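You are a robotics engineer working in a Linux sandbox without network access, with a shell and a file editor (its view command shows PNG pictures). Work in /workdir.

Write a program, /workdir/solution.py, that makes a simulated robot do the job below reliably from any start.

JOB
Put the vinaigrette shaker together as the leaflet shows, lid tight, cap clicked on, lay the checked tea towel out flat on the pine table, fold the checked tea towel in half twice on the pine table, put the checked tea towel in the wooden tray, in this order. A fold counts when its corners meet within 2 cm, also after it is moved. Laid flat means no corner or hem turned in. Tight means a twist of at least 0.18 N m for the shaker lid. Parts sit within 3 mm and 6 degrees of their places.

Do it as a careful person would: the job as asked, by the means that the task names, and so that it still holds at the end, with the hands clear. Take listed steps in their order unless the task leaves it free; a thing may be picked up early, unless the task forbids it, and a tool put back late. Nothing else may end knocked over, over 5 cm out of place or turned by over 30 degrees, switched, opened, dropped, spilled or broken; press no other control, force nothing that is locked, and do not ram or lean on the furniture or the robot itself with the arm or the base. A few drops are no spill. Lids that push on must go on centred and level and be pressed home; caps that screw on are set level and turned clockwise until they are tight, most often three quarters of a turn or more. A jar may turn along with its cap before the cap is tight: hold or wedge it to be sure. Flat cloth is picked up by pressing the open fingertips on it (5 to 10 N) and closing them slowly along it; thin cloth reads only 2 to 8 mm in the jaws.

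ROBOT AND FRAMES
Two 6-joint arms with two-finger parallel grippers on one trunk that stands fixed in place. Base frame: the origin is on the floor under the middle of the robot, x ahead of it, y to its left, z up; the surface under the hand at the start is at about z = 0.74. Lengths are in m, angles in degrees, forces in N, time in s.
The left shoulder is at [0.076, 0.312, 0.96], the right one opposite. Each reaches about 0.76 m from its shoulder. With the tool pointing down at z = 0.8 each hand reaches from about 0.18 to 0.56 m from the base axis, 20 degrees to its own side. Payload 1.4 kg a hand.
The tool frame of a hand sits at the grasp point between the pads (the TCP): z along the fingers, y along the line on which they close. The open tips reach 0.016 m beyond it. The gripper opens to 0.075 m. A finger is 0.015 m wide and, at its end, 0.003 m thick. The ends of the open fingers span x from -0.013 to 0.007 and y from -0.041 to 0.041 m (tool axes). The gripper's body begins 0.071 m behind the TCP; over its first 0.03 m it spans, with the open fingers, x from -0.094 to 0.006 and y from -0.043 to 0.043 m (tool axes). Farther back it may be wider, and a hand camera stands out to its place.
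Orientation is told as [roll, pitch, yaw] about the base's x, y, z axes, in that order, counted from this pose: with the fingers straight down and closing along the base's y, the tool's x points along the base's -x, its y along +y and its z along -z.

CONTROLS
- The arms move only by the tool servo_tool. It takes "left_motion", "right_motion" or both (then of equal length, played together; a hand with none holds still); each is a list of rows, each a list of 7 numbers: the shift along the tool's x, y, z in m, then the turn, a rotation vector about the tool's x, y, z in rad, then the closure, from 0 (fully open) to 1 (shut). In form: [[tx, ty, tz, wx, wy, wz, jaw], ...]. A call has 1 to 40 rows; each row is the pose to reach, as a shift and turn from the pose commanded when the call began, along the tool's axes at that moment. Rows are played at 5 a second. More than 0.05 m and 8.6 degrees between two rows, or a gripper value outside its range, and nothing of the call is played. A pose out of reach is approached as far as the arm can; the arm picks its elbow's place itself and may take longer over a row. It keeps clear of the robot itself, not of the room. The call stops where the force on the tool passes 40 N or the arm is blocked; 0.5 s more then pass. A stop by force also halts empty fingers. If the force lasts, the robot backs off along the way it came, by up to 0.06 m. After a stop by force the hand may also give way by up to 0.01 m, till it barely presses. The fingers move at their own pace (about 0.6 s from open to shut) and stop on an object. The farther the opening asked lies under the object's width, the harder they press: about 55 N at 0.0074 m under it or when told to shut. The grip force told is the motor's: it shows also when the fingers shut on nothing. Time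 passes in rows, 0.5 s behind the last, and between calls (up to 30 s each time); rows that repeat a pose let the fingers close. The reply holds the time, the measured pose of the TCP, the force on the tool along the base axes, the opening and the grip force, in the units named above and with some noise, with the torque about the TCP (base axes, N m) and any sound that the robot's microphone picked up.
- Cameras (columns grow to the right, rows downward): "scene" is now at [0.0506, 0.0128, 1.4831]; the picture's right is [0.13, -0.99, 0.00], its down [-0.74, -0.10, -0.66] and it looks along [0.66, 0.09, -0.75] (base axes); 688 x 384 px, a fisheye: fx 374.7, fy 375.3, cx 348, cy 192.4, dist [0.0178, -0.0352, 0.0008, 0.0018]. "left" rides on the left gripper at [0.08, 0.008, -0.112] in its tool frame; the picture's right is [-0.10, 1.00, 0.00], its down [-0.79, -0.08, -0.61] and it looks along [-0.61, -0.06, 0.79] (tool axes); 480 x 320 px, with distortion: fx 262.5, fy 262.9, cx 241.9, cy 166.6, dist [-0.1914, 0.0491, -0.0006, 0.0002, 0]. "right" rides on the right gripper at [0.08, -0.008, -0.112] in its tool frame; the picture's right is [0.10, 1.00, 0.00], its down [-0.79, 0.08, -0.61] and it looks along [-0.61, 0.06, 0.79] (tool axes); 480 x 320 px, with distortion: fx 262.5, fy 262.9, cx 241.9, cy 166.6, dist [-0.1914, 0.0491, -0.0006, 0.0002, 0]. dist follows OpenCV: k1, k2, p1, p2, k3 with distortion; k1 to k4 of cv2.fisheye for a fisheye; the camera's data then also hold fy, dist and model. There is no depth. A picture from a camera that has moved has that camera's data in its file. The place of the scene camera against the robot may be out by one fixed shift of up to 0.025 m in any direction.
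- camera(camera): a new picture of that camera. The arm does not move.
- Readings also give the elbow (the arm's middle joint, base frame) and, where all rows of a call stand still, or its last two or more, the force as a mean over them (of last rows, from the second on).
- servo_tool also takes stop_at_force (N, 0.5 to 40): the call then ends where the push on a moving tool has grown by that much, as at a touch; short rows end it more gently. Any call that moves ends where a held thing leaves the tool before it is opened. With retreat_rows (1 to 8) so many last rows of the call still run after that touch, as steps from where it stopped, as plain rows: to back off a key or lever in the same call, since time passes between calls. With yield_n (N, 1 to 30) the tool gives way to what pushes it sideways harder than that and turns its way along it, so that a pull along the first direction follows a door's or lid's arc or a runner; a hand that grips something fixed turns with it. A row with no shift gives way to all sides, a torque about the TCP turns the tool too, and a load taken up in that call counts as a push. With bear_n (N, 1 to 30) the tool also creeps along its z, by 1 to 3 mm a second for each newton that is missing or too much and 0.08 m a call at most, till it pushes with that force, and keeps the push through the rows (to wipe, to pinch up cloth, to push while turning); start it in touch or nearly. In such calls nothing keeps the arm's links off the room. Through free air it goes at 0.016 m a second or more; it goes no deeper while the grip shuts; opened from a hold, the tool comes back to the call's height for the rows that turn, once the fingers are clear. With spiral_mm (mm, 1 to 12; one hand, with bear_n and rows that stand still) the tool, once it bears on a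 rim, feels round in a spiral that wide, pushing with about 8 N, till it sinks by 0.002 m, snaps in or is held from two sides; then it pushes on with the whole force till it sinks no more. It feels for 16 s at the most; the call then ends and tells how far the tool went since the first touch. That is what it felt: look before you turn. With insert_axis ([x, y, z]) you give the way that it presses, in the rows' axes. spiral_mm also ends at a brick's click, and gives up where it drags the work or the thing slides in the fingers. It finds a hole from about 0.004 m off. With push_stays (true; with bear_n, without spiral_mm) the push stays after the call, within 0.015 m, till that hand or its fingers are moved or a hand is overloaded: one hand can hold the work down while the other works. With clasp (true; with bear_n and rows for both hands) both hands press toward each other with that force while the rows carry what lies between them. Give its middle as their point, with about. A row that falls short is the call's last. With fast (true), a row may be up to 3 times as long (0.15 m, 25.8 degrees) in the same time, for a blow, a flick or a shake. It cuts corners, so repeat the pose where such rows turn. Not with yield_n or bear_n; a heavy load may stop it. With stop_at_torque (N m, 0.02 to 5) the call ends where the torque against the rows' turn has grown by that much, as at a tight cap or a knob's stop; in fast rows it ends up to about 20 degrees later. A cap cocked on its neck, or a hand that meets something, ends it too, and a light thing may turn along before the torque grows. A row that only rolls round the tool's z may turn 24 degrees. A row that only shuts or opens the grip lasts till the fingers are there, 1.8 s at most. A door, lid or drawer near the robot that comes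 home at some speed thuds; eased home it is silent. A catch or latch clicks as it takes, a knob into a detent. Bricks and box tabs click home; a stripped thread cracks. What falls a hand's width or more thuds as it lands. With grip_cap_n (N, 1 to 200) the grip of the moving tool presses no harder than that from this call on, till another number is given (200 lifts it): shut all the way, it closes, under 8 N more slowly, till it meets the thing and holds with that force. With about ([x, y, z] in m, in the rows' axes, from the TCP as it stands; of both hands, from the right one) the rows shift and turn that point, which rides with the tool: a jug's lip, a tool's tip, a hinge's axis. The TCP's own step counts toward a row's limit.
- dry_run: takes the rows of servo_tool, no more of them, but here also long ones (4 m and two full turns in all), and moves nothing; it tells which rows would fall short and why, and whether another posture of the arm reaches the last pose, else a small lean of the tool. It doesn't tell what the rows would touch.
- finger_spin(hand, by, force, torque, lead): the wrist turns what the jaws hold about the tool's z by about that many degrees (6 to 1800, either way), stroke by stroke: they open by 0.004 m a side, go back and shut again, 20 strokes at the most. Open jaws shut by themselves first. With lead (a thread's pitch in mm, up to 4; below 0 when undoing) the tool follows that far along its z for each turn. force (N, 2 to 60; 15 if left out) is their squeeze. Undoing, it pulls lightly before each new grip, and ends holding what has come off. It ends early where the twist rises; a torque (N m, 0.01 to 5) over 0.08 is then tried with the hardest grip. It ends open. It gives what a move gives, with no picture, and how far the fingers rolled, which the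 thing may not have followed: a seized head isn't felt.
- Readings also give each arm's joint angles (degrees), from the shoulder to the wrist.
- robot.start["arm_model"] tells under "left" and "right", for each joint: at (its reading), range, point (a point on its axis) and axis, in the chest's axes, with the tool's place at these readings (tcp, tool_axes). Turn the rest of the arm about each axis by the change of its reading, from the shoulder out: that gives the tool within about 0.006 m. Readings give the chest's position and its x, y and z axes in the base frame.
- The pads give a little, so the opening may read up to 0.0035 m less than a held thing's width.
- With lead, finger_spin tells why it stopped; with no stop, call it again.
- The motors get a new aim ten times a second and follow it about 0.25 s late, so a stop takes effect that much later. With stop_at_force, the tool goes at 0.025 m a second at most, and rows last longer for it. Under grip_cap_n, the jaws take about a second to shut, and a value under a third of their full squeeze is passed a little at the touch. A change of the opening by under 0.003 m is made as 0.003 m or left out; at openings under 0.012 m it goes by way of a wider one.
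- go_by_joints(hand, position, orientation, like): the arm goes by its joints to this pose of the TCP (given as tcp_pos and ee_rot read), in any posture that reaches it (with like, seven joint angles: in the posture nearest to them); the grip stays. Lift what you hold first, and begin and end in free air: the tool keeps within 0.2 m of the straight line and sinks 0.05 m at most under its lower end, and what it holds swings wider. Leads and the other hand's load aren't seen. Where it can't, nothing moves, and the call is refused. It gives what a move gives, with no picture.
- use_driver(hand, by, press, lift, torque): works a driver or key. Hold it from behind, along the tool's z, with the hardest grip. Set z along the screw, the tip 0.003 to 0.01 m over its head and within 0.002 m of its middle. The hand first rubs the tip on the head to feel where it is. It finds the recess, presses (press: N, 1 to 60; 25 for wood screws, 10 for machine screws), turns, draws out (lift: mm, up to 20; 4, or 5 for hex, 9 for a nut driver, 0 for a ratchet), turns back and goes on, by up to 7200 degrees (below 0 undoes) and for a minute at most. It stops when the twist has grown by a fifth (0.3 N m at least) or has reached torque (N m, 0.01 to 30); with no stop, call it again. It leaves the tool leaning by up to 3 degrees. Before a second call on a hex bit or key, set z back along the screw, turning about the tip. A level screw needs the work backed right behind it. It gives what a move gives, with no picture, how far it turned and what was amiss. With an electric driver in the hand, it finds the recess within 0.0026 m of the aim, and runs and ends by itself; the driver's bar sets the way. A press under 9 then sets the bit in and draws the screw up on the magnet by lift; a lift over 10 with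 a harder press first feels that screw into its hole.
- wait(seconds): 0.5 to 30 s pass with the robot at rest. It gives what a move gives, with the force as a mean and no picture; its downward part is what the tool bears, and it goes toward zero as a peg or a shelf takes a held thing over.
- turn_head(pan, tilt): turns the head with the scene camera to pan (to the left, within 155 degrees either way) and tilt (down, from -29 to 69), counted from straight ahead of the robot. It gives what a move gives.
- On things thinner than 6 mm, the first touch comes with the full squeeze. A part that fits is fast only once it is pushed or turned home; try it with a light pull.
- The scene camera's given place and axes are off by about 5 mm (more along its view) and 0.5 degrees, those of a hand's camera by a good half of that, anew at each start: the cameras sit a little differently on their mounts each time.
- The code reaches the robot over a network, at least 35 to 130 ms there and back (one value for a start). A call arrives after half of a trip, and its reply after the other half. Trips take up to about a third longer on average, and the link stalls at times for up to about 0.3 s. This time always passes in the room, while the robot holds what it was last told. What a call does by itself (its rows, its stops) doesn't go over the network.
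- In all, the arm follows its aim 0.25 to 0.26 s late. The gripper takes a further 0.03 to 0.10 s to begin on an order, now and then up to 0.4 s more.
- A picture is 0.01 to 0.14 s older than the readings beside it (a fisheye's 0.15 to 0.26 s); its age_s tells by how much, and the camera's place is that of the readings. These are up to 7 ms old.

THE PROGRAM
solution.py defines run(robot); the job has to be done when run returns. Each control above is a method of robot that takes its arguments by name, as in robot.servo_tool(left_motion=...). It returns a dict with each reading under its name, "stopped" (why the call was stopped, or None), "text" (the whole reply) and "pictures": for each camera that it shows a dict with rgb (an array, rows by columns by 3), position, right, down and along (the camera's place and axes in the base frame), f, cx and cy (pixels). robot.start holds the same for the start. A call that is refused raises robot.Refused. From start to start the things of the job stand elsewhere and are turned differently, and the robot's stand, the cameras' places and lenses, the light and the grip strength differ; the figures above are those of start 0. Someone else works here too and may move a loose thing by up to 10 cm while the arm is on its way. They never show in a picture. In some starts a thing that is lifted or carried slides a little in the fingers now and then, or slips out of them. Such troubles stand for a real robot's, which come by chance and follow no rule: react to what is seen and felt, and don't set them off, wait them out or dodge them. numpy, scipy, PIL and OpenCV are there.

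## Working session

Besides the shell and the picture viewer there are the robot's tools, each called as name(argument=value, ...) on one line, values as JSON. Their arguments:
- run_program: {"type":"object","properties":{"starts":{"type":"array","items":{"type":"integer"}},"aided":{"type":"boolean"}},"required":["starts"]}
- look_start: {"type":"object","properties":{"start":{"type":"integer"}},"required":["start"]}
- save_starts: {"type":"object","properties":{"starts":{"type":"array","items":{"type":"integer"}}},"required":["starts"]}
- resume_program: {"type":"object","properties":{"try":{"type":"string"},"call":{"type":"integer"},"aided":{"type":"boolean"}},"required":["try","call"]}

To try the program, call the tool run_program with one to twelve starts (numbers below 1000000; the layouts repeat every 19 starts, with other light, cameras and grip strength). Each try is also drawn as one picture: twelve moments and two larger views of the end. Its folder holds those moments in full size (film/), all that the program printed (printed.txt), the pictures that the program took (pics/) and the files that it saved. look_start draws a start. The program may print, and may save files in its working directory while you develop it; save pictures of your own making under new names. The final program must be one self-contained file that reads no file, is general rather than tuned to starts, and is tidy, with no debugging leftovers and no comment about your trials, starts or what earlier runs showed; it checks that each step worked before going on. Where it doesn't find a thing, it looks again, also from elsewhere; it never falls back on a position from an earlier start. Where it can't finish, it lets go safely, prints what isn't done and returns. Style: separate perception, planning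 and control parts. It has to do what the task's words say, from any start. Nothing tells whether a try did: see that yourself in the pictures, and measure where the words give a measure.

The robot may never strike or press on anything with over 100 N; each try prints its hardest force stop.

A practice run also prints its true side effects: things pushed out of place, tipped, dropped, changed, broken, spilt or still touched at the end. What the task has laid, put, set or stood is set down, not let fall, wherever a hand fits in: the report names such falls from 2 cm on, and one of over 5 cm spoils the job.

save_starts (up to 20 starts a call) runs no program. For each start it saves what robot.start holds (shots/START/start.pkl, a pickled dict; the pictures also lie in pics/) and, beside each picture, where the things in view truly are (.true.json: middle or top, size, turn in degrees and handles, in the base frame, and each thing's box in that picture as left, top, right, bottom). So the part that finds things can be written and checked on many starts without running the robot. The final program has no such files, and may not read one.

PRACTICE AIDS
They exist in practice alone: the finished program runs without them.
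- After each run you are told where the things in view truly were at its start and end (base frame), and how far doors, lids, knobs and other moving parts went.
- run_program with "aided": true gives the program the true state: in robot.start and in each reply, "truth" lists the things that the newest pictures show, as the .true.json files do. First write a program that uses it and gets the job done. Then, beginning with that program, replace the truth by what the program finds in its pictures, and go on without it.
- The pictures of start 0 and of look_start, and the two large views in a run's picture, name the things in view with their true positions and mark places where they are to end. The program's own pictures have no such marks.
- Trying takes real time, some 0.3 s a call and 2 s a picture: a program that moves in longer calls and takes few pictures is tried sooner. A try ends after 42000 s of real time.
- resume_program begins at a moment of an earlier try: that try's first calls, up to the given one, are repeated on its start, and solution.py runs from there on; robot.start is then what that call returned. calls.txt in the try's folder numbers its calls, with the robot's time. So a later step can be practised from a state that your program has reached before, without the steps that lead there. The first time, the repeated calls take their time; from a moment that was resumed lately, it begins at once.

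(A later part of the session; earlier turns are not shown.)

View /workdir/view/a.png

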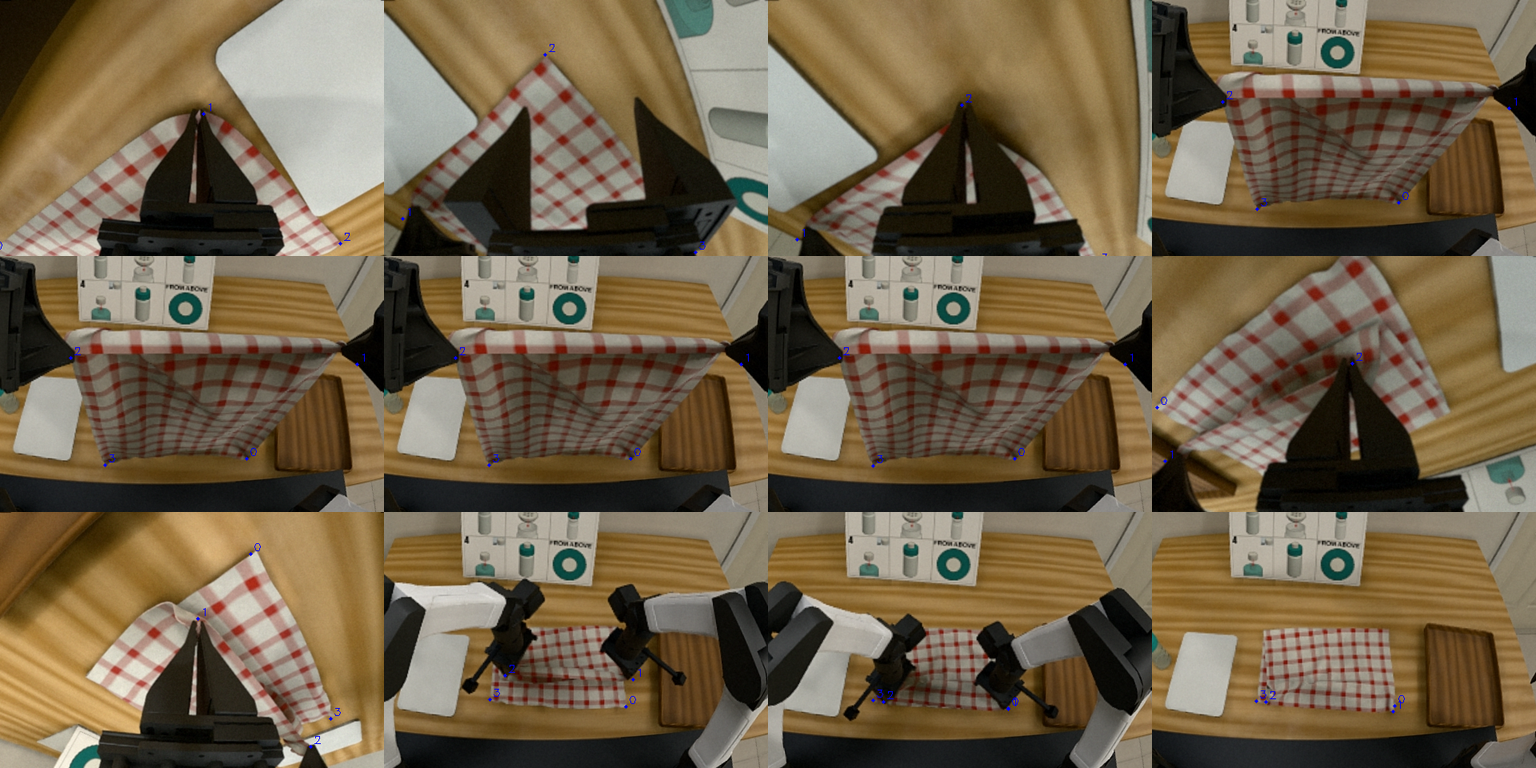

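```bash
cd /workdir/dev; cat >> xk.py <<'E'
def aim2(job,a,sheet,point,yaw,pitch):
    rig=job.rig; pose=tips_at(at_height(point,TABLE),tool_axes(yaw,pitch))
    rig.travel(a,leant_into_reach(a,pose.backed(0.06),2) or pose.raised(0.04),hold=3,gap=WIDEST,grip_cap_n=200)
    seen=sheet.seen_again(point,Cloth(rig.look(a),job.layout,patch(point)))
    trace('shift',None if seen is None else mm(seen-point),level=0)
    return pose if seen is None else pose.shifted(seen-point)
def both(job,S,pts,yaws,pitch,gap,force,rows,line):
    rig=job.rig; c0=C(); poses={a:aim2(job,a,S,pts[a],yaws[a],pitch[a]) for a in pts}
    for a in pts: poses[a]=level(job,a,job.press_on(a,poses[a],gap,force,0.0012),gap)
    p0={a:a.pose.p for a in pts}; shut(job,list(pts),rows); o=[a.opening for a in pts]; d=[mm(a.pose.p-p0[a]) for a in pts]
    for a in pts: job.grips[a]=wrap(yaw_of(poses[a])-line)
    rig.straight({a:poses[a].raised(0.004) for a in pts},pace=0.01)
    for a in pts: rig.look(a)
    rig.look(); trace('both',o,[a.opening for a in pts],d,mm((C()-c0)[:,:2]),level=0)
def away(job,name):
    L,R=job.rig.arms
    with contextlib.suppress(Dropped): job.rig.grip([L,R],0.025,rows=5,hold=1)
    job.release(L,R,gap=0.025); job.withdraw(); job.survey(); trace(name,*gaps(),level=0); checkpoint(name,job.rig,(job.layout,job.parts,job.spread))
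def fold2(job,bias=-0.005,gap=0.05,force=11,rows=10,inset=0.02,pitch=20):
    rig=job.rig; L,R=rig.arms; S=Sheet(job.survey(),-10); trace('sheet',mm(S.size),*gaps(),level=0); h=S.size[1]/2
    pts={R:S.at(bias,-h+inset),L:S.at(bias,h-0.02)}; line=bearing(pts[L]-pts[R]); length=0.485*S.size[0]
    both(job,S,pts,{R:line,L:line-180},{R:pitch,L:pitch},gap,force,rows,line)
    mid,span=held(job)
    pair(job,[(mid,TABLE+0.03,line),(mid,TABLE+0.1,line),(mid,TABLE+length+0.045,line)],span,hold=0,pace=0.018)
    lay(job,vec(0.39,-0.04,0),180,length,span,90); away(job,'fold2')
E
./mk.sh xk.py 050_start62 fold1 'fold2(job)'; python3 fk.py 050_start62 fold1 2>&1 | tail -5
```

```text
resume 050_start62 call 416
[0] hang c1-c0 [4, 9, 0] c2-c3 [4, -10, 3] c3-c0 [349, -41, 1] max 357 open 0.49 top 0.763 [5, 5, 9, 6]
[0] laid c1-c0 [4, 9, 0] c2-c3 [4, -10, 3] c3-c0 [349, -41, 1] max 357 open 0.49 top 0.763
[0] fold2 c1-c0 [4, 9, 0] c2-c3 [4, -10, 3] c3-c0 [349, -41, 1] max 357 open 0.49 top 0.763
1.0351691246032715 ['(0, 30) 0.03483', '(0, 30) 0.04259', '(0, 30) 0.02864']
rows 273
```

resume_program(try="050_start62", call=416, aided=true)

```text
start 62: the program ran to its end; ended at 984 s after 44 calls; force stops 0; side effects: none; picture: runs/060_start62/film.png
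truly, at the start (base frame, m): vinaigrette shaker middle [0.567, 0.199, 0.767], turned 81.0 degrees; strainer insert middle [0.406, 0.342, 0.754], turned -126.0 degrees; shaker lid middle [0.308, 0.396, 0.764], turned -136.0 degrees; spout cap middle [0.326, 0.236, 0.755], turned -21.0 degrees; checked tea towel middle [0.373, -0.029, 0.764], its own corners [[0.402, -0.084, 0.741], [0.246, 0.004, 0.741], [0.295, -0.092, 0.743], [0.57, -0.007, 0.741]], 16% lying open; pine table top [0.535, -0.05, 0.74], turned -90.0 degrees; linen tray top [0.336, -0.437, 0.745], turned -99.0 degrees; prep board middle [0.36, 0.296, 0.743], turned -94.0 degrees
truly, at the end (base frame, m): vinaigrette shaker middle [0.387, 0.424, 0.8], turned 4.0 degrees; shaker lid middle [0.387, 0.424, 0.862], turned 98.0 degrees; spout cap middle [0.387, 0.424, 0.878], turned 9.0 degrees; checked tea towel middle [0.407, -0.006, 0.751], its own corners [[0.466, -0.156, 0.741], [0.452, -0.011, 0.741], [0.52, 0.011, 0.75], [0.475, -0.152, 0.741]], 28% lying open; pine table top [0.535, -0.05, 0.74], turned -90.0 degrees; linen tray top [0.336, -0.437, 0.745], turned -99.0 degrees; wooden tray middle [0.336, -0.437, 0.755], turned -99.0 degrees; prep board middle [0.36, 0.296, 0.743], turned -94.0 degrees
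[417] sheet [371, 251] c1-c0 [4, 9, 0] c2-c3 [4, -10, 3] c3-c0 [349, -41, 1] max 357 open 0.49 top 0.763
[419] shift [-5, 4, 0]
[421] shift None
[432] level right [(22, 13), (12, 14), (10, 14), (-1, 14)] 1.82
[444] level left [(-23, 13), (19, 12), (9, 15), (-26, 15), (-5, 13)] -0.93
[449] both [0.0022, 0.0032] [0.002, 0.0032] [[3, 4, 0], [0, 0, 0]] [[19, -3], [9, -1], [-6, 6], [-16, 1]]
[449] open 0.0032 0.002 span 0.1995
[452] hang c1-c0 [-65, 151, -59] c2-c3 [-38, 155, -64] c3-c0 [46, 7, 9] max 194 open 0.12 top 0.98 [60, 1, 5, 69]
[454] laid c1-c0 [-12, 144, -1] c2-c3 [44, 163, 8] c3-c0 [12, 3, -1] max 175 open 0.27 top 0.782
[460] fold2 c1-c0 [-14, 145, 0] c2-c3 [45, 163, 9] c3-c0 [9, 4, 0] max 176 open 0.28 top 0.781
real 211 calls 460
```

```bash
cd /workdir/dev; sed -i 's/def fold2(job,bias=-0.005,gap=0.05,force=11,rows=10,inset=0.02,pitch=20):/def fold2(job,bias=-0.005,gap=0.05,force=11,rows=10,inset=0.02,pitch=(20,20)):/; s/{R:pitch,L:pitch}/{R:pitch[0],L:pitch[1]}/' xk.py; ./mk.sh xk.py 050_start62 fold1 'fold2(job,bias=-0.004,force=18,pitch=(0,32))'; python3 fk.py 050_start62 fold1 2>&1 | tail -2
```

```text
resume 050_start62 call 416
1.1147313117980957 ['(0, 30) 0.03481', '(0, 30) 0.0427', '(0, 30) 0.02868']
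rows 244
```

resume_program(try="050_start62", call=416, aided=true)

```text
start 62: the program ran to its end; ended at 993 s after 47 calls; force stops 0; side effects: none; picture: runs/061_start62/film.png
truly, at the start (base frame, m): vinaigrette shaker middle [0.567, 0.199, 0.767], turned 81.0 degrees; strainer insert middle [0.406, 0.342, 0.754], turned -126.0 degrees; shaker lid middle [0.308, 0.396, 0.764], turned -136.0 degrees; spout cap middle [0.326, 0.236, 0.755], turned -21.0 degrees; checked tea towel middle [0.373, -0.029, 0.764], its own corners [[0.402, -0.084, 0.741], [0.246, 0.004, 0.741], [0.295, -0.092, 0.743], [0.57, -0.007, 0.741]], 16% lying open; pine table top [0.535, -0.05, 0.74], turned -90.0 degrees; linen tray top [0.336, -0.437, 0.745], turned -99.0 degrees; prep board middle [0.36, 0.296, 0.743], turned -94.0 degrees
truly, at the end (base frame, m): vinaigrette shaker middle [0.387, 0.424, 0.8], turned 4.0 degrees; shaker lid middle [0.387, 0.424, 0.862], turned 98.0 degrees; spout cap middle [0.387, 0.424, 0.878], turned 9.0 degrees; checked tea towel middle [0.384, -0.042, 0.745], its own corners [[0.464, -0.159, 0.741], [0.47, -0.154, 0.741], [0.473, -0.159, 0.757], [0.449, -0.163, 0.745]], 26% lying open; pine table top [0.535, -0.05, 0.74], turned -90.0 degrees; linen tray top [0.336, -0.437, 0.745], turned -99.0 degrees; wooden tray middle [0.336, -0.437, 0.755], turned -99.0 degrees; prep board middle [0.36, 0.296, 0.743], turned -94.0 degrees
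[417] sheet [371, 251] c1-c0 [4, 9, 0] c2-c3 [4, -10, 3] c3-c0 [349, -41, 1] max 357 open 0.49 top 0.763
[419] shift [-3, 1, 0]
[421] shift None
[430] level right [(25, 21), (18, 21), (-7, 21), (-3, 21)] 1.47
[447] level left [(-25, 18), (12, 19), (10, 19), (-21, 20), (-16, 19), (26, 19), (21, 19), (-23, 20)] -1.24
[452] both [0.006, 0.0028] [0.0028, 0.0028] [[1, 0, 0], [1, -1, 0]] [[18, -1], [16, -3], [-22, -4], [-35, -8]]
[452] open 0.0028 0.0028 span 0.2067
[455] hang c1-c0 [5, 6, 2] c2-c3 [-2, 5, -27] c3-c0 [39, 4, 27] max 48 open 0.06 top 0.985 [53, 55, 53, 80]
[457] laid c1-c0 [6, 5, 0] c2-c3 [23, 3, 11] c3-c0 [-16, -4, 4] max 26 open 0.23 top 0.78
[463] fold2 c1-c0 [6, 5, 0] c2-c3 [24, 4, 12] c3-c0 [-15, -4, 4] max 27 open 0.26 top 0.78
real 305 calls 463
```

```bash
cd /workdir/dev; cat > xl.py <<'E'
def C(): return np.array(TRUTH['checked tea towel']['own_corners'])
def mm(v): return (np.asarray(v)*1000).round(0).astype(int).tolist()
def resume(robot):
    rig,(layout,parts,spread)=restore(robot,BLOB); job=TowelJob(rig,layout,parts.values()); job.parts=parts; job.spread=spread; return job
def gaps():
    c=C(); return 'c1-c0',mm(c[1]-c[0]),'c2-c3',mm(c[2]-c[3]),'c3-c0',mm(c[3]-c[0]),'max',round(1000*norm(c[:,None]-c).max()),'open',TRUTH['checked tea towel']['lies_open'],'top',TRUTH['checked tea towel']['top_z']
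def near_truth(p,r=0.06): return {k:mm(d) for k,d in enumerate(C()-p) if norm(d)<r}
def shut(job,arms,rows,gap=0):
    for _ in range(4):
        with contextlib.suppress(Dropped): job.rig.grip(arms,gap,rows=rows,hold=3); break
        for a in arms: a.gap=a.opening
def lever(a,pose): return (a.torque-np.cross(pose.R@TIPS,a.force))@np.cross(pose.R[:,1],UP)/max(a.force[2],3)
def nudge(rig,a,pose,hold=3):
    dq=a.joints_for(pose)-a.goal
    track=[(a.aim+dq*s,a.course,Step(a.goal+dq*s,a.gap,a.load)) for s in [0,0.5]+[1]*(hold+1)]
    m={a.name+'_motion':rig._relative(a,track)}; a.aim,a.goal=a.aim+dq,a.goal+dq; rig._servo([a],m,{})
def level(job,a,pose,gap):
    rig=job.rig; axis=unit(np.cross(pose.R[:,1],UP)); out=[]; gain=4.5
    for _ in range(6):
        l=lever(a,pose)
        if out and l*out[-1]<0: gain/=2
        out.append(round(1000*l))
        if abs(l)<0.2*gap: break
        T=a.target; nudge(rig,a,T.turned(rotation(axis*np.clip(gain*l*a.force[2],-1.5,1.5)),T.to_base(TIPS)))
    trace('level',a.name,out,round(math.degrees(a.pose.R[2,1]),2))
    return pose.turned(rotation(axis*math.degrees(a.pose.R[2,1]-pose.R[2,1])),pose.to_base(TIPS))
def move(job,ways,leans,pace=0.02,**o):
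    """ways {arm:[(point,inward)]}"""
    counts=np.max([np.ceil(norm(np.diff([a.target.to_base(TIPS)]+[p for p,_ in w],axis=0))/0.04) for a,w in ways.items()],axis=0).astype(int); routes={}
    for a,w in ways.items():
        here,yaw,track=a.target.to_base(TIPS),yaw_of(a.target),[]
        for (p,inward),n in zip(w,np.maximum(counts,1)):
            out=a.outward(p); turn=0 if inward is None else wrap(inward+job.grips[a]-out)-wrap(yaw-out)
            track+=[(here+(p-here)*s,yaw+turn*s) for s in np.arange(1,n+1)/n]; here,yaw=p,yaw+turn
        poses=[holding(a,p,y,leans[a]) for p,y in track]; routes[a]=[swinging(a.target,poses[0],s) for s in (0.25,0.5,0.75)]+poses
    trace('carry',min(arm_gap(job.rig.arms,dict(zip(routes,ps))) for ps in zip(*routes.values())))
    job.rig.follow(routes,pace=pace,**o); job.check_grips()
def sweep(job,a,guess,inset,gap=0.06,force=8):
    rig=job.rig; c=replace(job.find_corner(a,guess,False),inward=guess.inward); before=near_truth(c.tip)
    pose=job.pose_at(a,c,False,inset); pose=level(job,a,job.press_on(a,pose,gap,force,0.0015),gap); shut(job,[a],8); o=a.opening
    job.grips[a]=wrap(yaw_of(pose)-bearing(c.inward)); rig.straight({a:pose.raised(0.02)},pace=0.01); rig.look(a)
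    trace('sweep',a.name,before,'open',o,a.opening,'lean',round(angle_between(pose.R[:,2],-UP)),'yaw',round(job.grips[a]),'held',near_truth(fingertips(a)),level=0); job.check_grips()
    return c
def away(job,name):
    L,R=job.rig.arms; job.withdraw(); job.survey(); trace(name,*gaps(),level=0); checkpoint(name,job.rig,(job.layout,job.parts,job.spread))
def zfold(job,way0,near,way,name,order,leans,inset=0.022,floor=0.005,drag=0.03,short=0.0):
    rig=job.rig; L,R=rig.arms; S=Sheet(job.survey(),way0); trace('sheet',mm(S.size),*gaps(),level=0); tips={}
    for a in order:
        tips[a]=sweep(job,a,Corner(S.at(-S.size[0]/2,a.side*S.size[1]/2),heading(S.yaw-45*a.side)),inset)
        if a is order[0]: move(job,{a:[(a.target.to_base(TIPS),None)]},leans,hold=0)
    mid=(fingertips(L)+fingertips(R))/2; width=norm(tips[L].tip-tips[R].tip); span=width-1.41*inset-0.003; length=S.size[0]*0.95-0.7*inset; u0=heading(S.yaw); u=heading(way); v=heading(way+90)
    def pair(st,**o): move(job,{a:[(p+heading(w+90)*a.side*span/2,w-45*a.side) for p,w in st] for a in rig.arms},leans,**o)
    top=at_height(near-u*drag,TABLE+length+0.035); over=at_height(mid+u0*0.3*length,TABLE+0.6*length); turn=wrap(way-S.yaw)
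    pair([(at_height(mid+u0*0.02,TABLE+0.08),S.yaw),(over*0.7+top*0.3,S.yaw+turn*0.5),(top,way)],hold=6); rig.look(); trace('hang',mm(C()-top),level=0)
    pair([(at_height(near+u*(a*length-drag*max(1-2*a,0)),TABLE+h*length),way) for a,h in [(-0.01,1.02),(0.1,0.92),(0.27,0.8),(0.5,0.63),(0.64,0.47)]],pace=0.018,hold=2)
    cloth=job.survey(); ends={}
    for a in rig.arms:
        g=Corner(at_height(near+v*a.side*width/2,TABLE),heading(way-45*a.side)); c=cloth.corner_near(g,0.08); ends[a]=replace(c or g,inward=g.inward); trace('scene',a.name,c and (mm(c.tip-g.tip),near_truth(c.tip)),level=0)
    half=(length+0.7*inset)/2-0.7*inset; spot=lambda a: ends[a].tip+ends[a].inward*(inset+short)
    move(job,{a:[(spot(a)+u*half*(1-0.97*heading(t)[0])+UP*half*0.95*heading(t)[1],None) for t in (80,60,40,22)] for a in rig.arms},leans,pace=0.015,hold=3)
    for a in rig.arms:
        c=Cloth(rig.look(a),job.layout,patch(ends[a].tip)).corner_near(ends[a],0.025); trace('under',a.name,c and (mm(c.tip-ends[a].tip),round(c.angle),near_truth(c.tip,0.04)),level=0)
        if c: ends[a]=replace(c,inward=ends[a].inward)
    c0=C(); move(job,{a:[(spot(a)+UP*(floor+0.015-job.sag[a]*0),None)] for a in rig.arms},leans,pace=0.01,hold=2)
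    rig.settle({a:a.target for a in rig.arms},within=0.002,tries=2)
    rig.straight({a:a.target.raised(job.sag[a]-0.015) for a in rig.arms},pace=0.005); rig.look(R); rig.look(L)
    trace('landed',*gaps(),'moved',[mm(d) for d in C()-c0 if norm(d)<0.03],[mm(fingertips(a)-spot(a)) for a in rig.arms],level=0)
    shut(job,[L,R],6,0.035); job.release(L,R,gap=0.035); rig.look(R); away(job,name)
E
./mk.sh xl.py 050_start62 fold1 'zfold(job,-10,vec(0.29,-0.04,0),0,"fold2",[L,R],{L:40,R:0})'; cat fk.py; python3 fk.py 050_start62 fold1 2>&1 | tail -12
```

```text
resume 050_start62 call 416
from fake import *
src=open('/tmp/x.py').read(); exec(src)
rig=FakeRig(sys.argv[1],sys.argv[2]); layout,parts,spread=rig.extra; job=TowelJob(rig,layout,parts.values()); job.parts=parts; job.spread=spread; rig.room=job.room
n=rig.L['states'][sys.argv[2]][0]; rig.view=[v for v in rig.L['views'] if v.fisheye and v.call<=n+1][-1]; sol_dev.TRUTH.update(rig.view.truth)
resume=lambda r: job
if len(sys.argv)>3: exec(sys.argv[3])
import time; t0=time.time(); body(None); print(time.time()-t0,[l[10:] for l in sol_dev.LOG["lines"] if "carry" in l]); print("rows",rig.rows)
[0] sheet [371, 251] c1-c0 [4, 9, 0] c2-c3 [4, -10, 3] c3-c0 [349, -41, 1] max 357 open 0.49 top 0.763
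[0] sweep left {} open 0.002 0.002 lean 0 yaw 0 held {}
[0] sweep right {0: [0, 3, 5], 1: [4, 12, 5]} open 0.002 0.002 lean 24 yaw -30 held {0: [-18, -10, -22], 1: [-14, -1, -22]}
[0] hang [[-44, -66, -367], [-40, -57, -367], [309, -117, -363], [305, -107, -366]]
[0] scene left ([-16, 40, 0], {})
[0] scene right None
[0] under left ([2, 2, 0], 148, {})
[0] under right None
[0] landed c1-c0 [4, 9, 0] c2-c3 [4, -10, 3] c3-c0 [349, -41, 1] max 357 open 0.49 top 0.763 moved [[0, 0, 0], [0, 0, 0], [0, 0, 0], [0, 0, 0]] [[0, 0, 9], [0, 0, 9]]
[0] fold2 c1-c0 [4, 9, 0] c2-c3 [4, -10, 3] c3-c0 [349, -41, 1] max 357 open 0.49 top 0.763
2.470255136489868 ['0.373', '0.04686', '0.05587', '0.05979', '0.09167']
rows 260
```

resume_program(try="050_start62", call=416, aided=true)

```text
start 62: the program ran to its end; ended at 922 s after 18 calls; force stops 0; side effects: checked towel is still touched; picture: runs/062_start62/film.png
truly, at the start (base frame, m): vinaigrette shaker middle [0.567, 0.199, 0.767], turned 81.0 degrees; strainer insert middle [0.406, 0.342, 0.754], turned -126.0 degrees; shaker lid middle [0.308, 0.396, 0.764], turned -136.0 degrees; spout cap middle [0.326, 0.236, 0.755], turned -21.0 degrees; checked tea towel middle [0.373, -0.029, 0.764], its own corners [[0.402, -0.084, 0.741], [0.246, 0.004, 0.741], [0.295, -0.092, 0.743], [0.57, -0.007, 0.741]], 16% lying open; pine table top [0.535, -0.05, 0.74], turned -90.0 degrees; linen tray top [0.336, -0.437, 0.745], turned -99.0 degrees; prep board middle [0.36, 0.296, 0.743], turned -94.0 degrees
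truly, at the end (base frame, m): checked tea towel middle [0.387, 0.011, 0.746], its own corners [[0.195, -0.059, 0.747], [0.2, -0.058, 0.745], [0.547, -0.132, 0.746], [0.54, -0.122, 0.745]], 45% lying open; linen tray top [0.336, -0.437, 0.745], turned -99.0 degrees; prep board middle [0.36, 0.296, 0.743], turned -94.0 degrees; wooden tray middle [0.336, -0.437, 0.755], turned -99.0 degrees
[417] sheet [371, 251] c1-c0 [4, 9, 0] c2-c3 [4, -10, 3] c3-c0 [349, -41, 1] max 357 open 0.49 top 0.763
[431] sweep left {} open 0.0036 0.0036 lean 2 yaw 0 held {}
[434] 557, in sweep
    rig=job.rig; c=replace(job.find_corner(a,guess,False),inward=guess.inward); before=near_truth(c.tip)
                           ~~~~~~~~~~~~~~~^^^^^^^^^^^^^^^
  File "solution.py", line 2270, in find_corner
    raise Trouble("a corner of the towel is not where it was")
<run_path>.Trouble: a corner of the towel is not where it was

real 107 calls 434
```

```bash
cd /workdir/dev; python3 v9.py 062_start62:417:440 4 0.8 s; grep -v settle ../runs/062_start62/trace.txt | cut -c1-200 | head -12; python3 - <<'E'
from env import *
L=load_log('062_start62')
for k,(n,a,r) in enumerate(L['calls']):
    if k>=10 and n=='servo_tool': print(416+k+1,len(a.get('left_motion',[])),r['left_opening'],r['left_tcp_pos'],r['left_ee_rot'],r['left_joint angles'])
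E
```

```text
[417, 419, 431, 434]
[417] sheet [371, 251] c1-c0 [4, 9, 0] c2-c3 [4, -10, 3] c3-c0 [349, -41, 1] max 357 open 0.49 top 0.763
[419] corner left [0.263 0.131 0.74 ] (array([ 10.963, -11.152,   0.   ]), 121.36147526522461, 12.049927223666906) c1 err [ 54. 216.  -5.]
[426] pressed [-1.843  0.628  1.697] 10.5 9.52
[428] level left [-26, -21, -11] -1.99
[431] sweep left {} open 0.0036 0.0036 lean 2 yaw 0 held {}
[431] carry 0.3794
[434] corner right [ 0.214 -0.109  0.74 ] None c1 err [ 14. -51.  -5.]
[434] 557, in sweep
    rig=job.rig; c=replace(job.find_corner(a,guess,False),inward=guess.inward); before=near_truth(c.tip)
                           ~~~~~~~~~~~~~~~^^^^^^^^^^^^^^^
  File "solution.py", line 2270, in find_corner
    raise Trouble("a corner of the towel is not where it was")
427 5 0.0596 [0.2848, 0.1025, 0.7582] [0.2, -0.5, -50.5] [42.5, 33.5, 0.0, 116.3, 29.7, 90.1, -8.0]
428 5 0.0596 [0.2849, 0.1026, 0.7578] [-0.6, -0.6, -50.7] [42.2, 33.5, 0.0, 116.3, 29.7, 89.3, -8.5]
429 11 0.0036 [0.2826, 0.101, 0.7582] [-1.8, -0.2, -50.9] [42.1, 33.7, 0.0, 115.9, 30.4, 88.1, -8.8]
430 5 0.0036 [0.2957, 0.0921, 0.7834] [-0.4, -1.8, -51.0] [42.3, 31.1, 0.0, 112.4, 34.7, 89.3, -8.7]
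432 6 0.0036 [0.2692, 0.1234, 0.7698] [-10.3, -20.3, -42.9] [33.5, 15.8, 0.0, 142.5, 3.3, 76.5, -9.1]
433 0 0.0036 [0.2717, 0.1205, 0.7709] [-10.7, -21.4, -42.8] [33.4, 15.7, 0.0, 142.6, 2.3, 76.0, -9.1]
```

View /workdir/view/a.png

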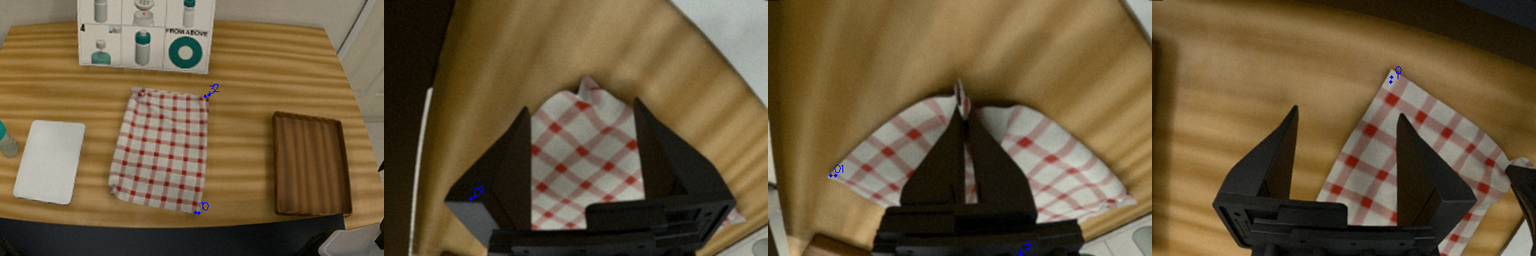

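```bash
cd /workdir/dev; python3 - <<'E'
from ed import *
s=open('xl.py').read()
s=s.replace("def sweep(job,a,guess,inset,gap=0.06,force=8):\n    rig=job.rig; c=replace(job.find_corner(a,guess,False),inward=guess.inward); before=near_truth(c.tip)\n    pose=job.pose_at(a,c,False,inset);",
"""def sweep(job,a,guess,inset,turn=0,pitch=0,gap=0.06,force=8):
    rig=job.rig; axes=tool_axes(bearing(guess.inward)+turn,pitch); pose=tips_at(guess.tip+guess.inward*inset,axes)
    rig.travel(a,leant_into_reach(a,pose.backed(0.055),2),hold=3,gap=WIDEST,grip_cap_n=200)
    c=replace(Cloth(rig.look(a),job.layout,patch(guess.tip)).corner_near(guess,0.06) or guess,inward=guess.inward); before=near_truth(c.tip)
    pose=tips_at(c.tip+c.inward*inset,axes); trace('gaps',arm_gap(rig.arms,{a:pose}),body_gap(a,a.joints_for(pose)),level=0);""")
s=s.replace("rig.straight({a:pose.raised(0.02)},pace=0.01); rig.look(a)","rig.straight({a:pose.raised(0.005)},pace=0.01); rig.look(a)")
s=s.replace("heading(S.yaw-45*a.side)),inset)\n        if a is order[0]: move(job,{a:[(a.target.to_base(TIPS),None)]},leans,hold=0)","heading(S.yaw-45*a.side)),inset,*order[a])")
open('xl.py','w').write(s)
E
./mk.sh xl.py 050_start62 fold1 'zfold(job,-10,vec(0.29,-0.04,0),0,"fold2",{R:(0,8),L:(-15,36)},{L:40,R:0})'; python3 fk.py 050_start62 fold1 2>&1 | grep -v "^\[0\] \(scene\|under\|landed\|fold2\|hang\)"
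```

```text
resume 050_start62 call 416
[0] sheet [371, 251] c1-c0 [4, 9, 0] c2-c3 [4, -10, 3] c3-c0 [349, -41, 1] max 357 open 0.49 top 0.763
  close right [ 0.223 -0.102  0.811] 0.004
[0] gaps 0.3679 -0.025
  guard 0.348 0 4 -0.008 [array([ 0.24 , -0.109,  0.767])]
  close right [ 0.225 -0.101  0.805] -0.003
  close right [ 0.227 -0.1    0.794] -0.009
  close right [ 0.23  -0.098  0.783] -0.008
  close right [ 0.231 -0.097  0.777] -0.008
  guard 0.36 0 4 -0.023 [array([ 0.24 , -0.109,  0.751])]
  close right [ 0.231 -0.097  0.774] -0.008
  close right [ 0.231 -0.097  0.769] -0.008
  close right [ 0.231 -0.097  0.764] -0.009
  close right [ 0.231 -0.097  0.761] -0.009
  guard 0.366 1 2 -0.023 [array([ 0.24 , -0.109,  0.751])]
  close right [ 0.231 -0.097  0.761] -0.009
  close right [ 0.231 -0.097  0.761] -0.009
  guard 0.366 0 2 -0.023 [array([ 0.24 , -0.109,  0.751])]
  close right [ 0.231 -0.097  0.761] -0.009
  close right [ 0.231 -0.097  0.761] -0.009
  guard 0.364 0 1 -0.018 [array([ 0.24 , -0.109,  0.756])]
  close right [ 0.231 -0.097  0.766] -0.009
[0] sweep right {0: [0, 3, 5], 1: [4, 12, 5]} open 0.002 0.002 lean 8 yaw 0 held {0: [-18, -10, -5], 1: [-14, -1, -5]}
  guard 0.092 23 25 0.002 [array([0.262, 0.153, 0.802])]
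[0] gaps 0.04219 0.02613
[0] sweep left {} open 0.002 0.002 lean 36 yaw -15 held {}
  guard 0.038 2 22 -0.004 [array([0.251, 0.069, 1.127]), array([ 0.257, -0.158,  1.11 ])]
  close right [ 0.236 -0.098  0.776] 0.0
1.4259166717529297 ['0.03729', '0.03667', '0.04109', '0.07763']
rows 254
```

```bash
cd /workdir/dev; cat >> xl.py <<'E'
def aim(job,a,sheet,point,yaws,gap):
    rig=job.rig; pose=job.plan(a,point,yaws,gap)
    rig.travel(a,leant_into_reach(a,pose.backed(0.06),2) or pose.raised(0.04),hold=3,gap=WIDEST,grip_cap_n=200)
    seen=sheet.seen_again(point,Cloth(rig.look(a),job.layout,patch(point)))
    trace('shift',None if seen is None else mm(seen-point),round(yaw_of(pose)),round(angle_between(pose.R[:,2],-UP)),level=0)
    return pose if seen is None else pose.shifted(seen-point)
def along(line,turns=(0,10,-10),sides=(0,180)): return [(abs(t)/10,line+s+t) for t in turns for s in sides]
def tuck(job,a,pose,gap,line,force=8,rows=8):
    rig=job.rig; c0=C(); pose=level(job,a,job.press_on(a,pose,gap,force,0.0012),gap); shut(job,[a],rows); o=a.opening
    job.grips[a]=wrap(yaw_of(pose)-line); rig.straight({a:pose.raised(0.004)},pace=0.01); rig.look(a); trace('tuck',a.name,'open',o,a.opening,mm((C()-c0)[:,:2]),level=0)
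def pair(job,stations,span,**o):
    job.carry({a:[(vec(c[:2],z)+heading(line)*a.side*span/2,line) for c,z,line in stations] for a in job.rig.arms},**o)
def lay(job,centre,way,length,span,line,floor=TABLE,drag=0.04,pace=0.018,end=0.008):
    u=heading(way); free=centre-u*length/2
    pair(job,[(free-u*(0.025+drag),floor+length+0.045,line)],span,hold=6,pace=pace); job.rig.look(); trace('hang',*gaps(),mm(C()[:,2]-TABLE),level=0)
    st=[(-0.07,1.12),(0.0,1.02),(0.1,0.92),(0.27,0.8),(0.54,0.63),(0.82,0.38),(0.97,0.17)]
    pair(job,[(free+u*(a*length-drag*(1-a/2)),floor+h*length,line) for a,h in st]+[(free+u*(length-0.008),floor+end,line)],span,pace=pace); job.rig.look(); trace('laid',*gaps(),level=0)
def fold1(job,centre,bias=0.002,gap=0.042,line2=168):
    rig=job.rig; L,R=rig.arms; S=Sheet(job.survey(),0); trace('sheet',mm(S.size),level=0); h=S.size[0]/2
    pts={L:S.at(-h+0.016,bias),R:S.at(h-0.016,bias)}; line=bearing(pts[L]-pts[R]); length=0.485*S.size[1]
    tuck(job,L,aim(job,L,S,pts[L],along(line),gap),gap,line)
    job.carry({L:[(L.target.to_base(TIPS)+UP*0.004,None)]},lean=38)
    tuck(job,R,aim(job,R,S,pts[R],along(line),gap),gap,line); l,r=(a.target.to_base(TIPS) for a in (L,R)); mid,span=(l+r)/2,norm(l-r)
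    pair(job,[(mid,TABLE+0.03,line),(mid,TABLE+0.12,line),(mid,TABLE+length+0.045,line2)],span,hold=0,pace=0.018)
    lay(job,centre,line2+90,length,span,line2); shut(job,[L,R],5,0.025); job.release(L,R,gap=0.025); away(job,'fold1')
E
./mk.sh xl.py 030_start62 laid 'fold1(job,vec(0.41,-0.02,0)); zfold(job,-10,vec(0.29,-0.02,0),0,"fold2",{L:(0,0),R:(15,36)},{L:0,R:40})'; python3 fk.py 030_start62 laid 2>&1 | grep -v "^\[0\] \(scene\|under\|landed\|fold2\|hang\)" | head -30
```

```text
resume 030_start62 call 379
[0] sheet [365, 502]
[0] shift [0, 0, 0] 0 24
[0] tuck left open 0.002 0.002 [[0, 0], [0, 0], [0, 0], [0, 0]]
  guard 0.012 25 26 0.06 [array([ 0.539, -0.053,  0.798])]
[0] shift [0, 0, 0] 0 32
  guard 0.012 0 4 0.184 [array([ 0.571, -0.052,  0.768])]
[0] tuck right open 0.002 0.002 [[0, 0], [0, 0], [0, 0], [0, 0]]
[0] laid c1-c0 [21, 482, -15] c2-c3 [29, 494, 0] c3-c0 [335, -11, -16] max 605 open 0.95 top 0.76
  guard 0.019 5 6 0.012 [array([ 0.232, -0.1  ,  0.815]), array([ 0.539, -0.171,  0.805])]
  guard 0.024 0 6 0.041 [array([ 0.232, -0.049,  0.936]), array([ 0.536, -0.219,  0.926])]
[0] fold1 c1-c0 [21, 482, -15] c2-c3 [29, 494, 0] c3-c0 [335, -11, -16] max 605 open 0.95 top 0.76
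[0] sheet [365, 502] c1-c0 [21, 482, -15] c2-c3 [29, 494, 0] c3-c0 [335, -11, -16] max 605 open 0.95 top 0.76
[0] gaps 0.4154 0.0008526
[0] sweep left {1: [4, 0, 2]} open 0.002 0.002 lean 0 yaw 0 held {1: [-11, 16, -7]}
  guard 0.352 17 24 -0.025 [array([ 0.224, -0.301,  0.786])]
  close right [ 0.234 -0.31   0.849] 0.002
  close right [ 0.231 -0.309  0.831] -0.004
  close right [ 0.227 -0.307  0.815] -0.012
  close right [ 0.221 -0.305  0.801] -0.018
[0] gaps 0.3361 -0.01968
  guard 0.332 4 5 -0.025 [array([ 0.25 , -0.272,  0.76 ])]
  close right [ 0.225 -0.301  0.797] -0.017
  close right [ 0.23  -0.293  0.792] -0.014
  close right [ 0.237 -0.285  0.785] -0.011
  close right [ 0.243 -0.278  0.78 ] -0.007
  close right [ 0.247 -0.273  0.776] -0.006
  guard 0.333 0 4 -0.02 [array([ 0.25 , -0.273,  0.745])]
  close right [ 0.247 -0.273  0.773] -0.005
  close right [ 0.247 -0.273  0.768] -0.009
  close right [ 0.247 -0.273  0.763] -0.009
```

```bash
cd /workdir/dev; ./mk.sh xl.py 030_start62 laid 'fold1(job,vec(0.425,-0.02,0),line2=172); zfold(job,-10,vec(0.29,-0.02,0),0,"fold2",{L:(0,0),R:(25,32)},{L:0,R:40})'
```

```text
resume 030_start62 call 379
```

resume_program(try="030_start62", call=379, aided=true)

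```text
start 62: the program ran to its end; ended at 1031 s after 100 calls; force stops 0; side effects: none; picture: runs/063_start62/film.png
truly, at the start (base frame, m): vinaigrette shaker middle [0.567, 0.199, 0.767], turned 81.0 degrees; strainer insert middle [0.406, 0.342, 0.754], turned -126.0 degrees; shaker lid middle [0.308, 0.396, 0.764], turned -136.0 degrees; spout cap middle [0.326, 0.236, 0.755], turned -21.0 degrees; checked tea towel middle [0.373, -0.029, 0.764], its own corners [[0.402, -0.084, 0.741], [0.246, 0.004, 0.741], [0.295, -0.092, 0.743], [0.57, -0.007, 0.741]], 16% lying open; pine table top [0.535, -0.05, 0.74], turned -90.0 degrees; linen tray top [0.336, -0.437, 0.745], turned -99.0 degrees; prep board middle [0.36, 0.296, 0.743], turned -94.0 degrees
truly, at the end (base frame, m): vinaigrette shaker middle [0.387, 0.424, 0.8], turned 4.0 degrees; shaker lid middle [0.387, 0.424, 0.862], turned 98.0 degrees; spout cap middle [0.387, 0.424, 0.878], turned 9.0 degrees; checked tea towel middle [0.374, -0.053, 0.751], its own corners [[0.398, -0.169, 0.753], [0.294, 0.107, 0.762], [0.382, 0.141, 0.748], [0.298, -0.1, 0.744]], 32% lying open; pine table top [0.535, -0.05, 0.74], turned -90.0 degrees; linen tray top [0.336, -0.437, 0.745], turned -99.0 degrees; wooden tray middle [0.336, -0.437, 0.755], turned -99.0 degrees; prep board middle [0.36, 0.296, 0.743], turned -94.0 degrees
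[380] sheet [365, 502]
[382] shift [-4, -2, 0] 0 24
[399] tuck left open 0.0022 0.0022 [[-15, 12], [-10, -12], [-3, 0], [0, -1]]
[402] shift [-2, 0, 0] 0 32
[417] tuck right open 0.0022 0.0022 [[13, -4], [7, 1], [7, -15], [15, 18]]
[420] hang c1-c0 [37, -4, -1] c2-c3 [26, 14, 9] c3-c0 [338, -58, -24] max 367 open 0.09 top 1.045 [65, 64, 50, 41]
[422] laid c1-c0 [27, 26, -3] c2-c3 [20, 10, -4] c3-c0 [355, -25, 1] max 375 open 0.49 top 0.775
[428] fold1 c1-c0 [29, 24, -2] c2-c3 [20, 11, -3] c3-c0 [354, -27, 1] max 374 open 0.51 top 0.774
[429] sheet [381, 256] c1-c0 [29, 24, -2] c2-c3 [20, 11, -3] c3-c0 [354, -27, 1] max 374 open 0.51 top 0.774
[431] gaps 0.3646 0.03258
[447] sweep left {0: [-26, -17, 3], 1: [3, 7, 1]} open 0.0086 0.0082 lean 2 yaw 0 held {0: [-26, 7, -3], 1: [2, 6, 24]}
[449] gaps 0.05521 0.004878
[459] sweep right {} open 0.0024 0.0024 lean 32 yaw 25 held {}
[461] hang [[-29, -142, -198], [-3, 120, 25], [23, 180, -277], [22, -57, -381]]
[463] scene left None
[463] scene right ([-26, -8, 0], {})
[465] under left None
[466] under right ([3, 6, 0], 128, {})
[472] landed c1-c0 [-93, 250, 18] c2-c3 [68, 246, 7] c3-c0 [-90, 62, -13] max 309 open 0.29 top 0.781 moved [[1, -2, 1], [0, 0, 0], [1, 5, -7]] [[0, -2, 7], [1, 0, 13]]
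[479] fold2 c1-c0 [-104, 276, 9] c2-c3 [84, 241, 4] c3-c0 [-100, 69, -9] max 310 open 0.32 top 0.781
real 475 calls 479
```

```bash
cd /workdir/runs; for r in 03[1-9]* 04* 050* 063*; do grep -H "hang c1\| fold1 c1\|first \[\|second \[\|shift " $r/trace.txt | sed 's/_start62.trace.txt//' | cut -c1-150 | grep -v "^063.*\[4[3-9]"; done | tail -42; cd ../dev; python3 v9.py 063_start62:380:428 4 0.8 s
```

```text
040:[382] shift [-5, -2, 0] -90 24
040:[383] shift [-3, 3, 0] 0 32
040:[399] hang c1-c0 [10, 0, 3] c2-c3 [17, 29, 0] c3-c0 [333, -96, 9] max 356 open 0.13 top 1.012
040:[406] fold1 c1-c0 [1, 28, 2] c2-c3 [5, 6, 2] c3-c0 [331, -99, -3] max 356 open 0.5 top 0.761
040:[409] shift [-1, -3, 0] 72 8
040:[410] shift [-2, 2, 0] 72 0
040:[424] hang c1-c0 [-143, 221, -19] c2-c3 [-10, 118, -31] c3-c0 [9, -2, 11] max 272 open 0.16 top 0.949
041:[382] shift [-2, -2, 0] 0 0
042:[382] shift [-4, -2, 0] 0 16
042:[395] shift [-2, 1, 0] 0 32
042:[410] hang c1-c0 [33, 30, -4] c2-c3 [6, 3, -19] c3-c0 [332, -81, 3] max 347 open 0.09 top 1.021
042:[417] fold1 c1-c0 [15, 7, -5] c2-c3 [0, 12, 0] c3-c0 [340, -52, -9] max 344 open 0.48 top 0.762
042:[420] shift [-2, 0, 0] 77 0
043:[403] hang c1-c0 [-6, -9, 439] c2-c3 [27, -13, 419] c3-c0 [-52, 319, 31] max 545 open 0.06 top 1.255
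043:[415] fold1 c1-c0 [-12, 3, 2] c2-c3 [-13, -41, -11] c3-c0 [28, 344, 11] max 345 open 0.47 top 0.769
044:[424] fold1 c1-c0 [-18, 8, 8] c2-c3 [0, -23, -5] c3-c0 [13, 353, 9] max 353 open 0.48 top 0.77
045:[382] shift [-3, -3, 0] -88 0
045:[396] shift [-7, 1, 0] 2 40
045:[408] hang c1-c0 [28, -14, -58] c2-c3 [39, 26, -15] c3-c0 [331, -78, -38] max 377 open 0.13 top 1.019
045:[415] fold1 c1-c0 [32, 19, -2] c2-c3 [25, 38, 0] c3-c0 [345, -69, -2] max 371 open 0.46 top 0.765
045:[418] shift [-2, 1, 0] -16 0
045:[426] shift [-2, -4, 0] -16 0
045:[441] hang c1-c0 [-116, 145, -10] c2-c3 [-25, 242, -96] c3-c0 [60, 3, 86] max 262 open 0.23 top 0.949
046:[382] shift [-1, 0, 0] 0 32
047:[383] shift [-6, -3, 0] -170 16
049:[382] shift [-4, -3, 0] 0 24
050:[382] shift [-4, -3, 0] 0 24
050:[396] first [[-32, 30, -13], [-9, -16, -1], [-6, -3, 0], [-18, 1, 0]]
050:[398] shift [-12, 0, 0] 0 32
050:[406] second [[-12, 22, -13], [-2, -10, -1], [6, -29, 0], [3, 30, 0]]
050:[409] hang c1-c0 [25, 20, -1] c2-c3 [8, -5, -15] c3-c0 [338, -58, -14] max 353 open 0.1 top 1.048 [80, 79, 51, 66]
050:[416] fold1 c1-c0 [4, 9, 0] c2-c3 [4, -10, 3] c3-c0 [349, -41, 1] max 357 open 0.49 top 0.763
050:[419] shift [-1, -1, 0] -10 0
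050:[428] shift [-1, -13, 0] -10 0
050:[441] hang c1-c0 [-49, 148, -37] c2-c3 [-23, 244, -145] c3-c0 [84, -21, 100] max 285 open 0.19 top 0.992 [48, 11, 3, 148]
063:[382] shift [-4, -2, 0] 0 24
063:[402] shift [-2, 0, 0] 0 32
063:[420] hang c1-c0 [37, -4, -1] c2-c3 [26, 14, 9] c3-c0 [338, -58, -24] max 367 open 0.09 top 1.045 [65, 64, 50, 41]
063:[428] fold1 c1-c0 [29, 24, -2] c2-c3 [20, 11, -3] c3-c0 [354, -27, 1] max 374 open 0.51 top 0.774
[380, 382, 399, 402, 417, 420, 422, 428]
```

View /workdir/view/a.png

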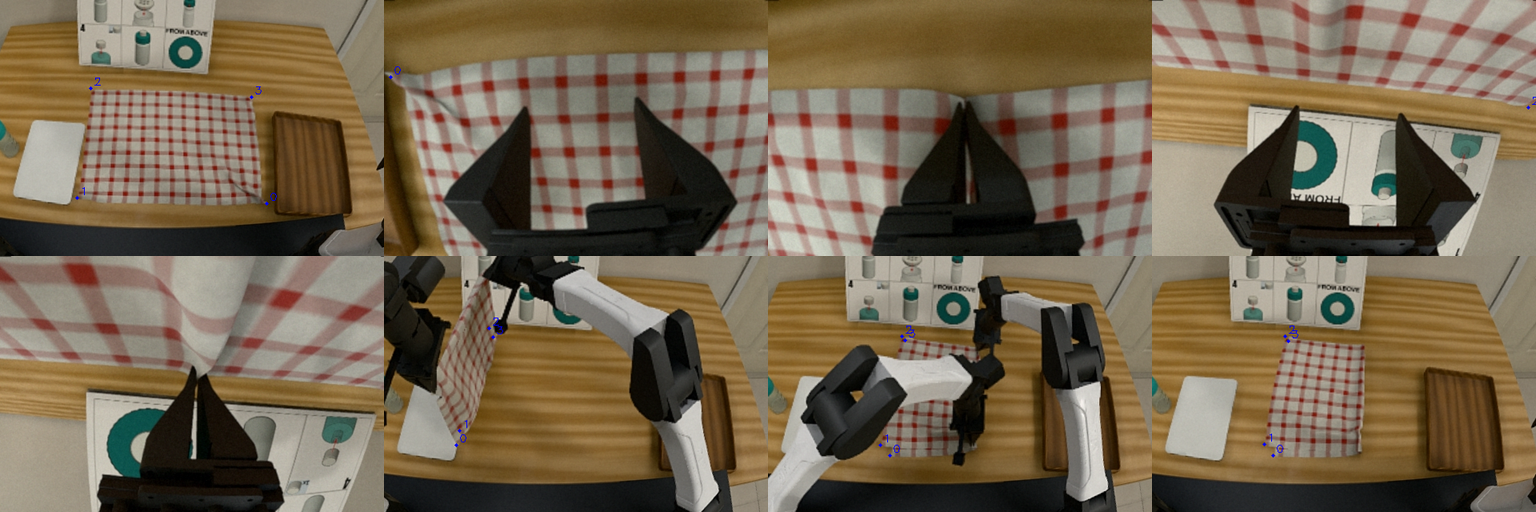

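```bash
cd /workdir/dev; cat > r2.py <<'E'
from env import *
import os
for d in sorted(glob.glob('/workdir/runs/0[0-3]*')):
    n=os.path.basename(d)
    if n[:3]>'030' or not os.path.exists(d+'/log.pkl'): continue
    try: L=load_log(n)
    except Exception as e: continue
    cs=[(v.truth['checked tea towel']['lies_open'],np.array(v.truth['checked tea towel']['own_corners'])) for v in L['views'] if 'checked tea towel' in getattr(v,'truth',{})]
    if not cs: continue
    o,c=max(cs,key=lambda x:x[0]); D=np.array([norm(c[:2]-c[2:]) for _,c in cs]).max(0)
    if o>0.75 or D.min()>0.55: print(n,o,'sides',(norm(c-np.roll(c,-1,0))*1000).round(),'diag',(norm(c[:2]-c[2:])*1000).round(),'max diag',(D*1000).round())
E
python3 r2.py; python3 - <<'E'
import json,glob
t=json.load(open(sorted(glob.glob('/workdir/shots/*/pics/*scene*.true.json')+glob.glob('/workdir/shots/*/*scene*.true.json'))[0]))
print([x for x in (t if isinstance(t,list) else t.get('things',t)) if 'towel' in str(x)])
E
```

```text
[{'name': 'checked tea towel', 'centre': [0.366, -0.056, 0.764], 'corners': [[0.241, -0.029, 0.741], [0.28, -0.111, 0.742], [0.547, -0.044, 0.758], [0.552, 0.005, 0.744]], 'top_z': 0.83, 'own_corners': [[0.399, -0.111, 0.741], [0.241, -0.029, 0.741], [0.31, -0.112, 0.751], [0.552, -0.01, 0.741]], 'lies_open': 0.16, 'box': [368, 240, 436, 372]}]Traceback (most recent call last):
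  File "/workdir/dev/r2.py", line 8, in <module>
    cs=[(v.truth['checked tea towel']['lies_open'],np.array(v.truth['checked tea towel']['own_corners'])) for v in L['views'] if 'checked tea towel' in getattr(v,'truth',{})]
                                                                                                                   ~^^^^^^^^^
TypeError: list indices must be integers or slices, not str
```

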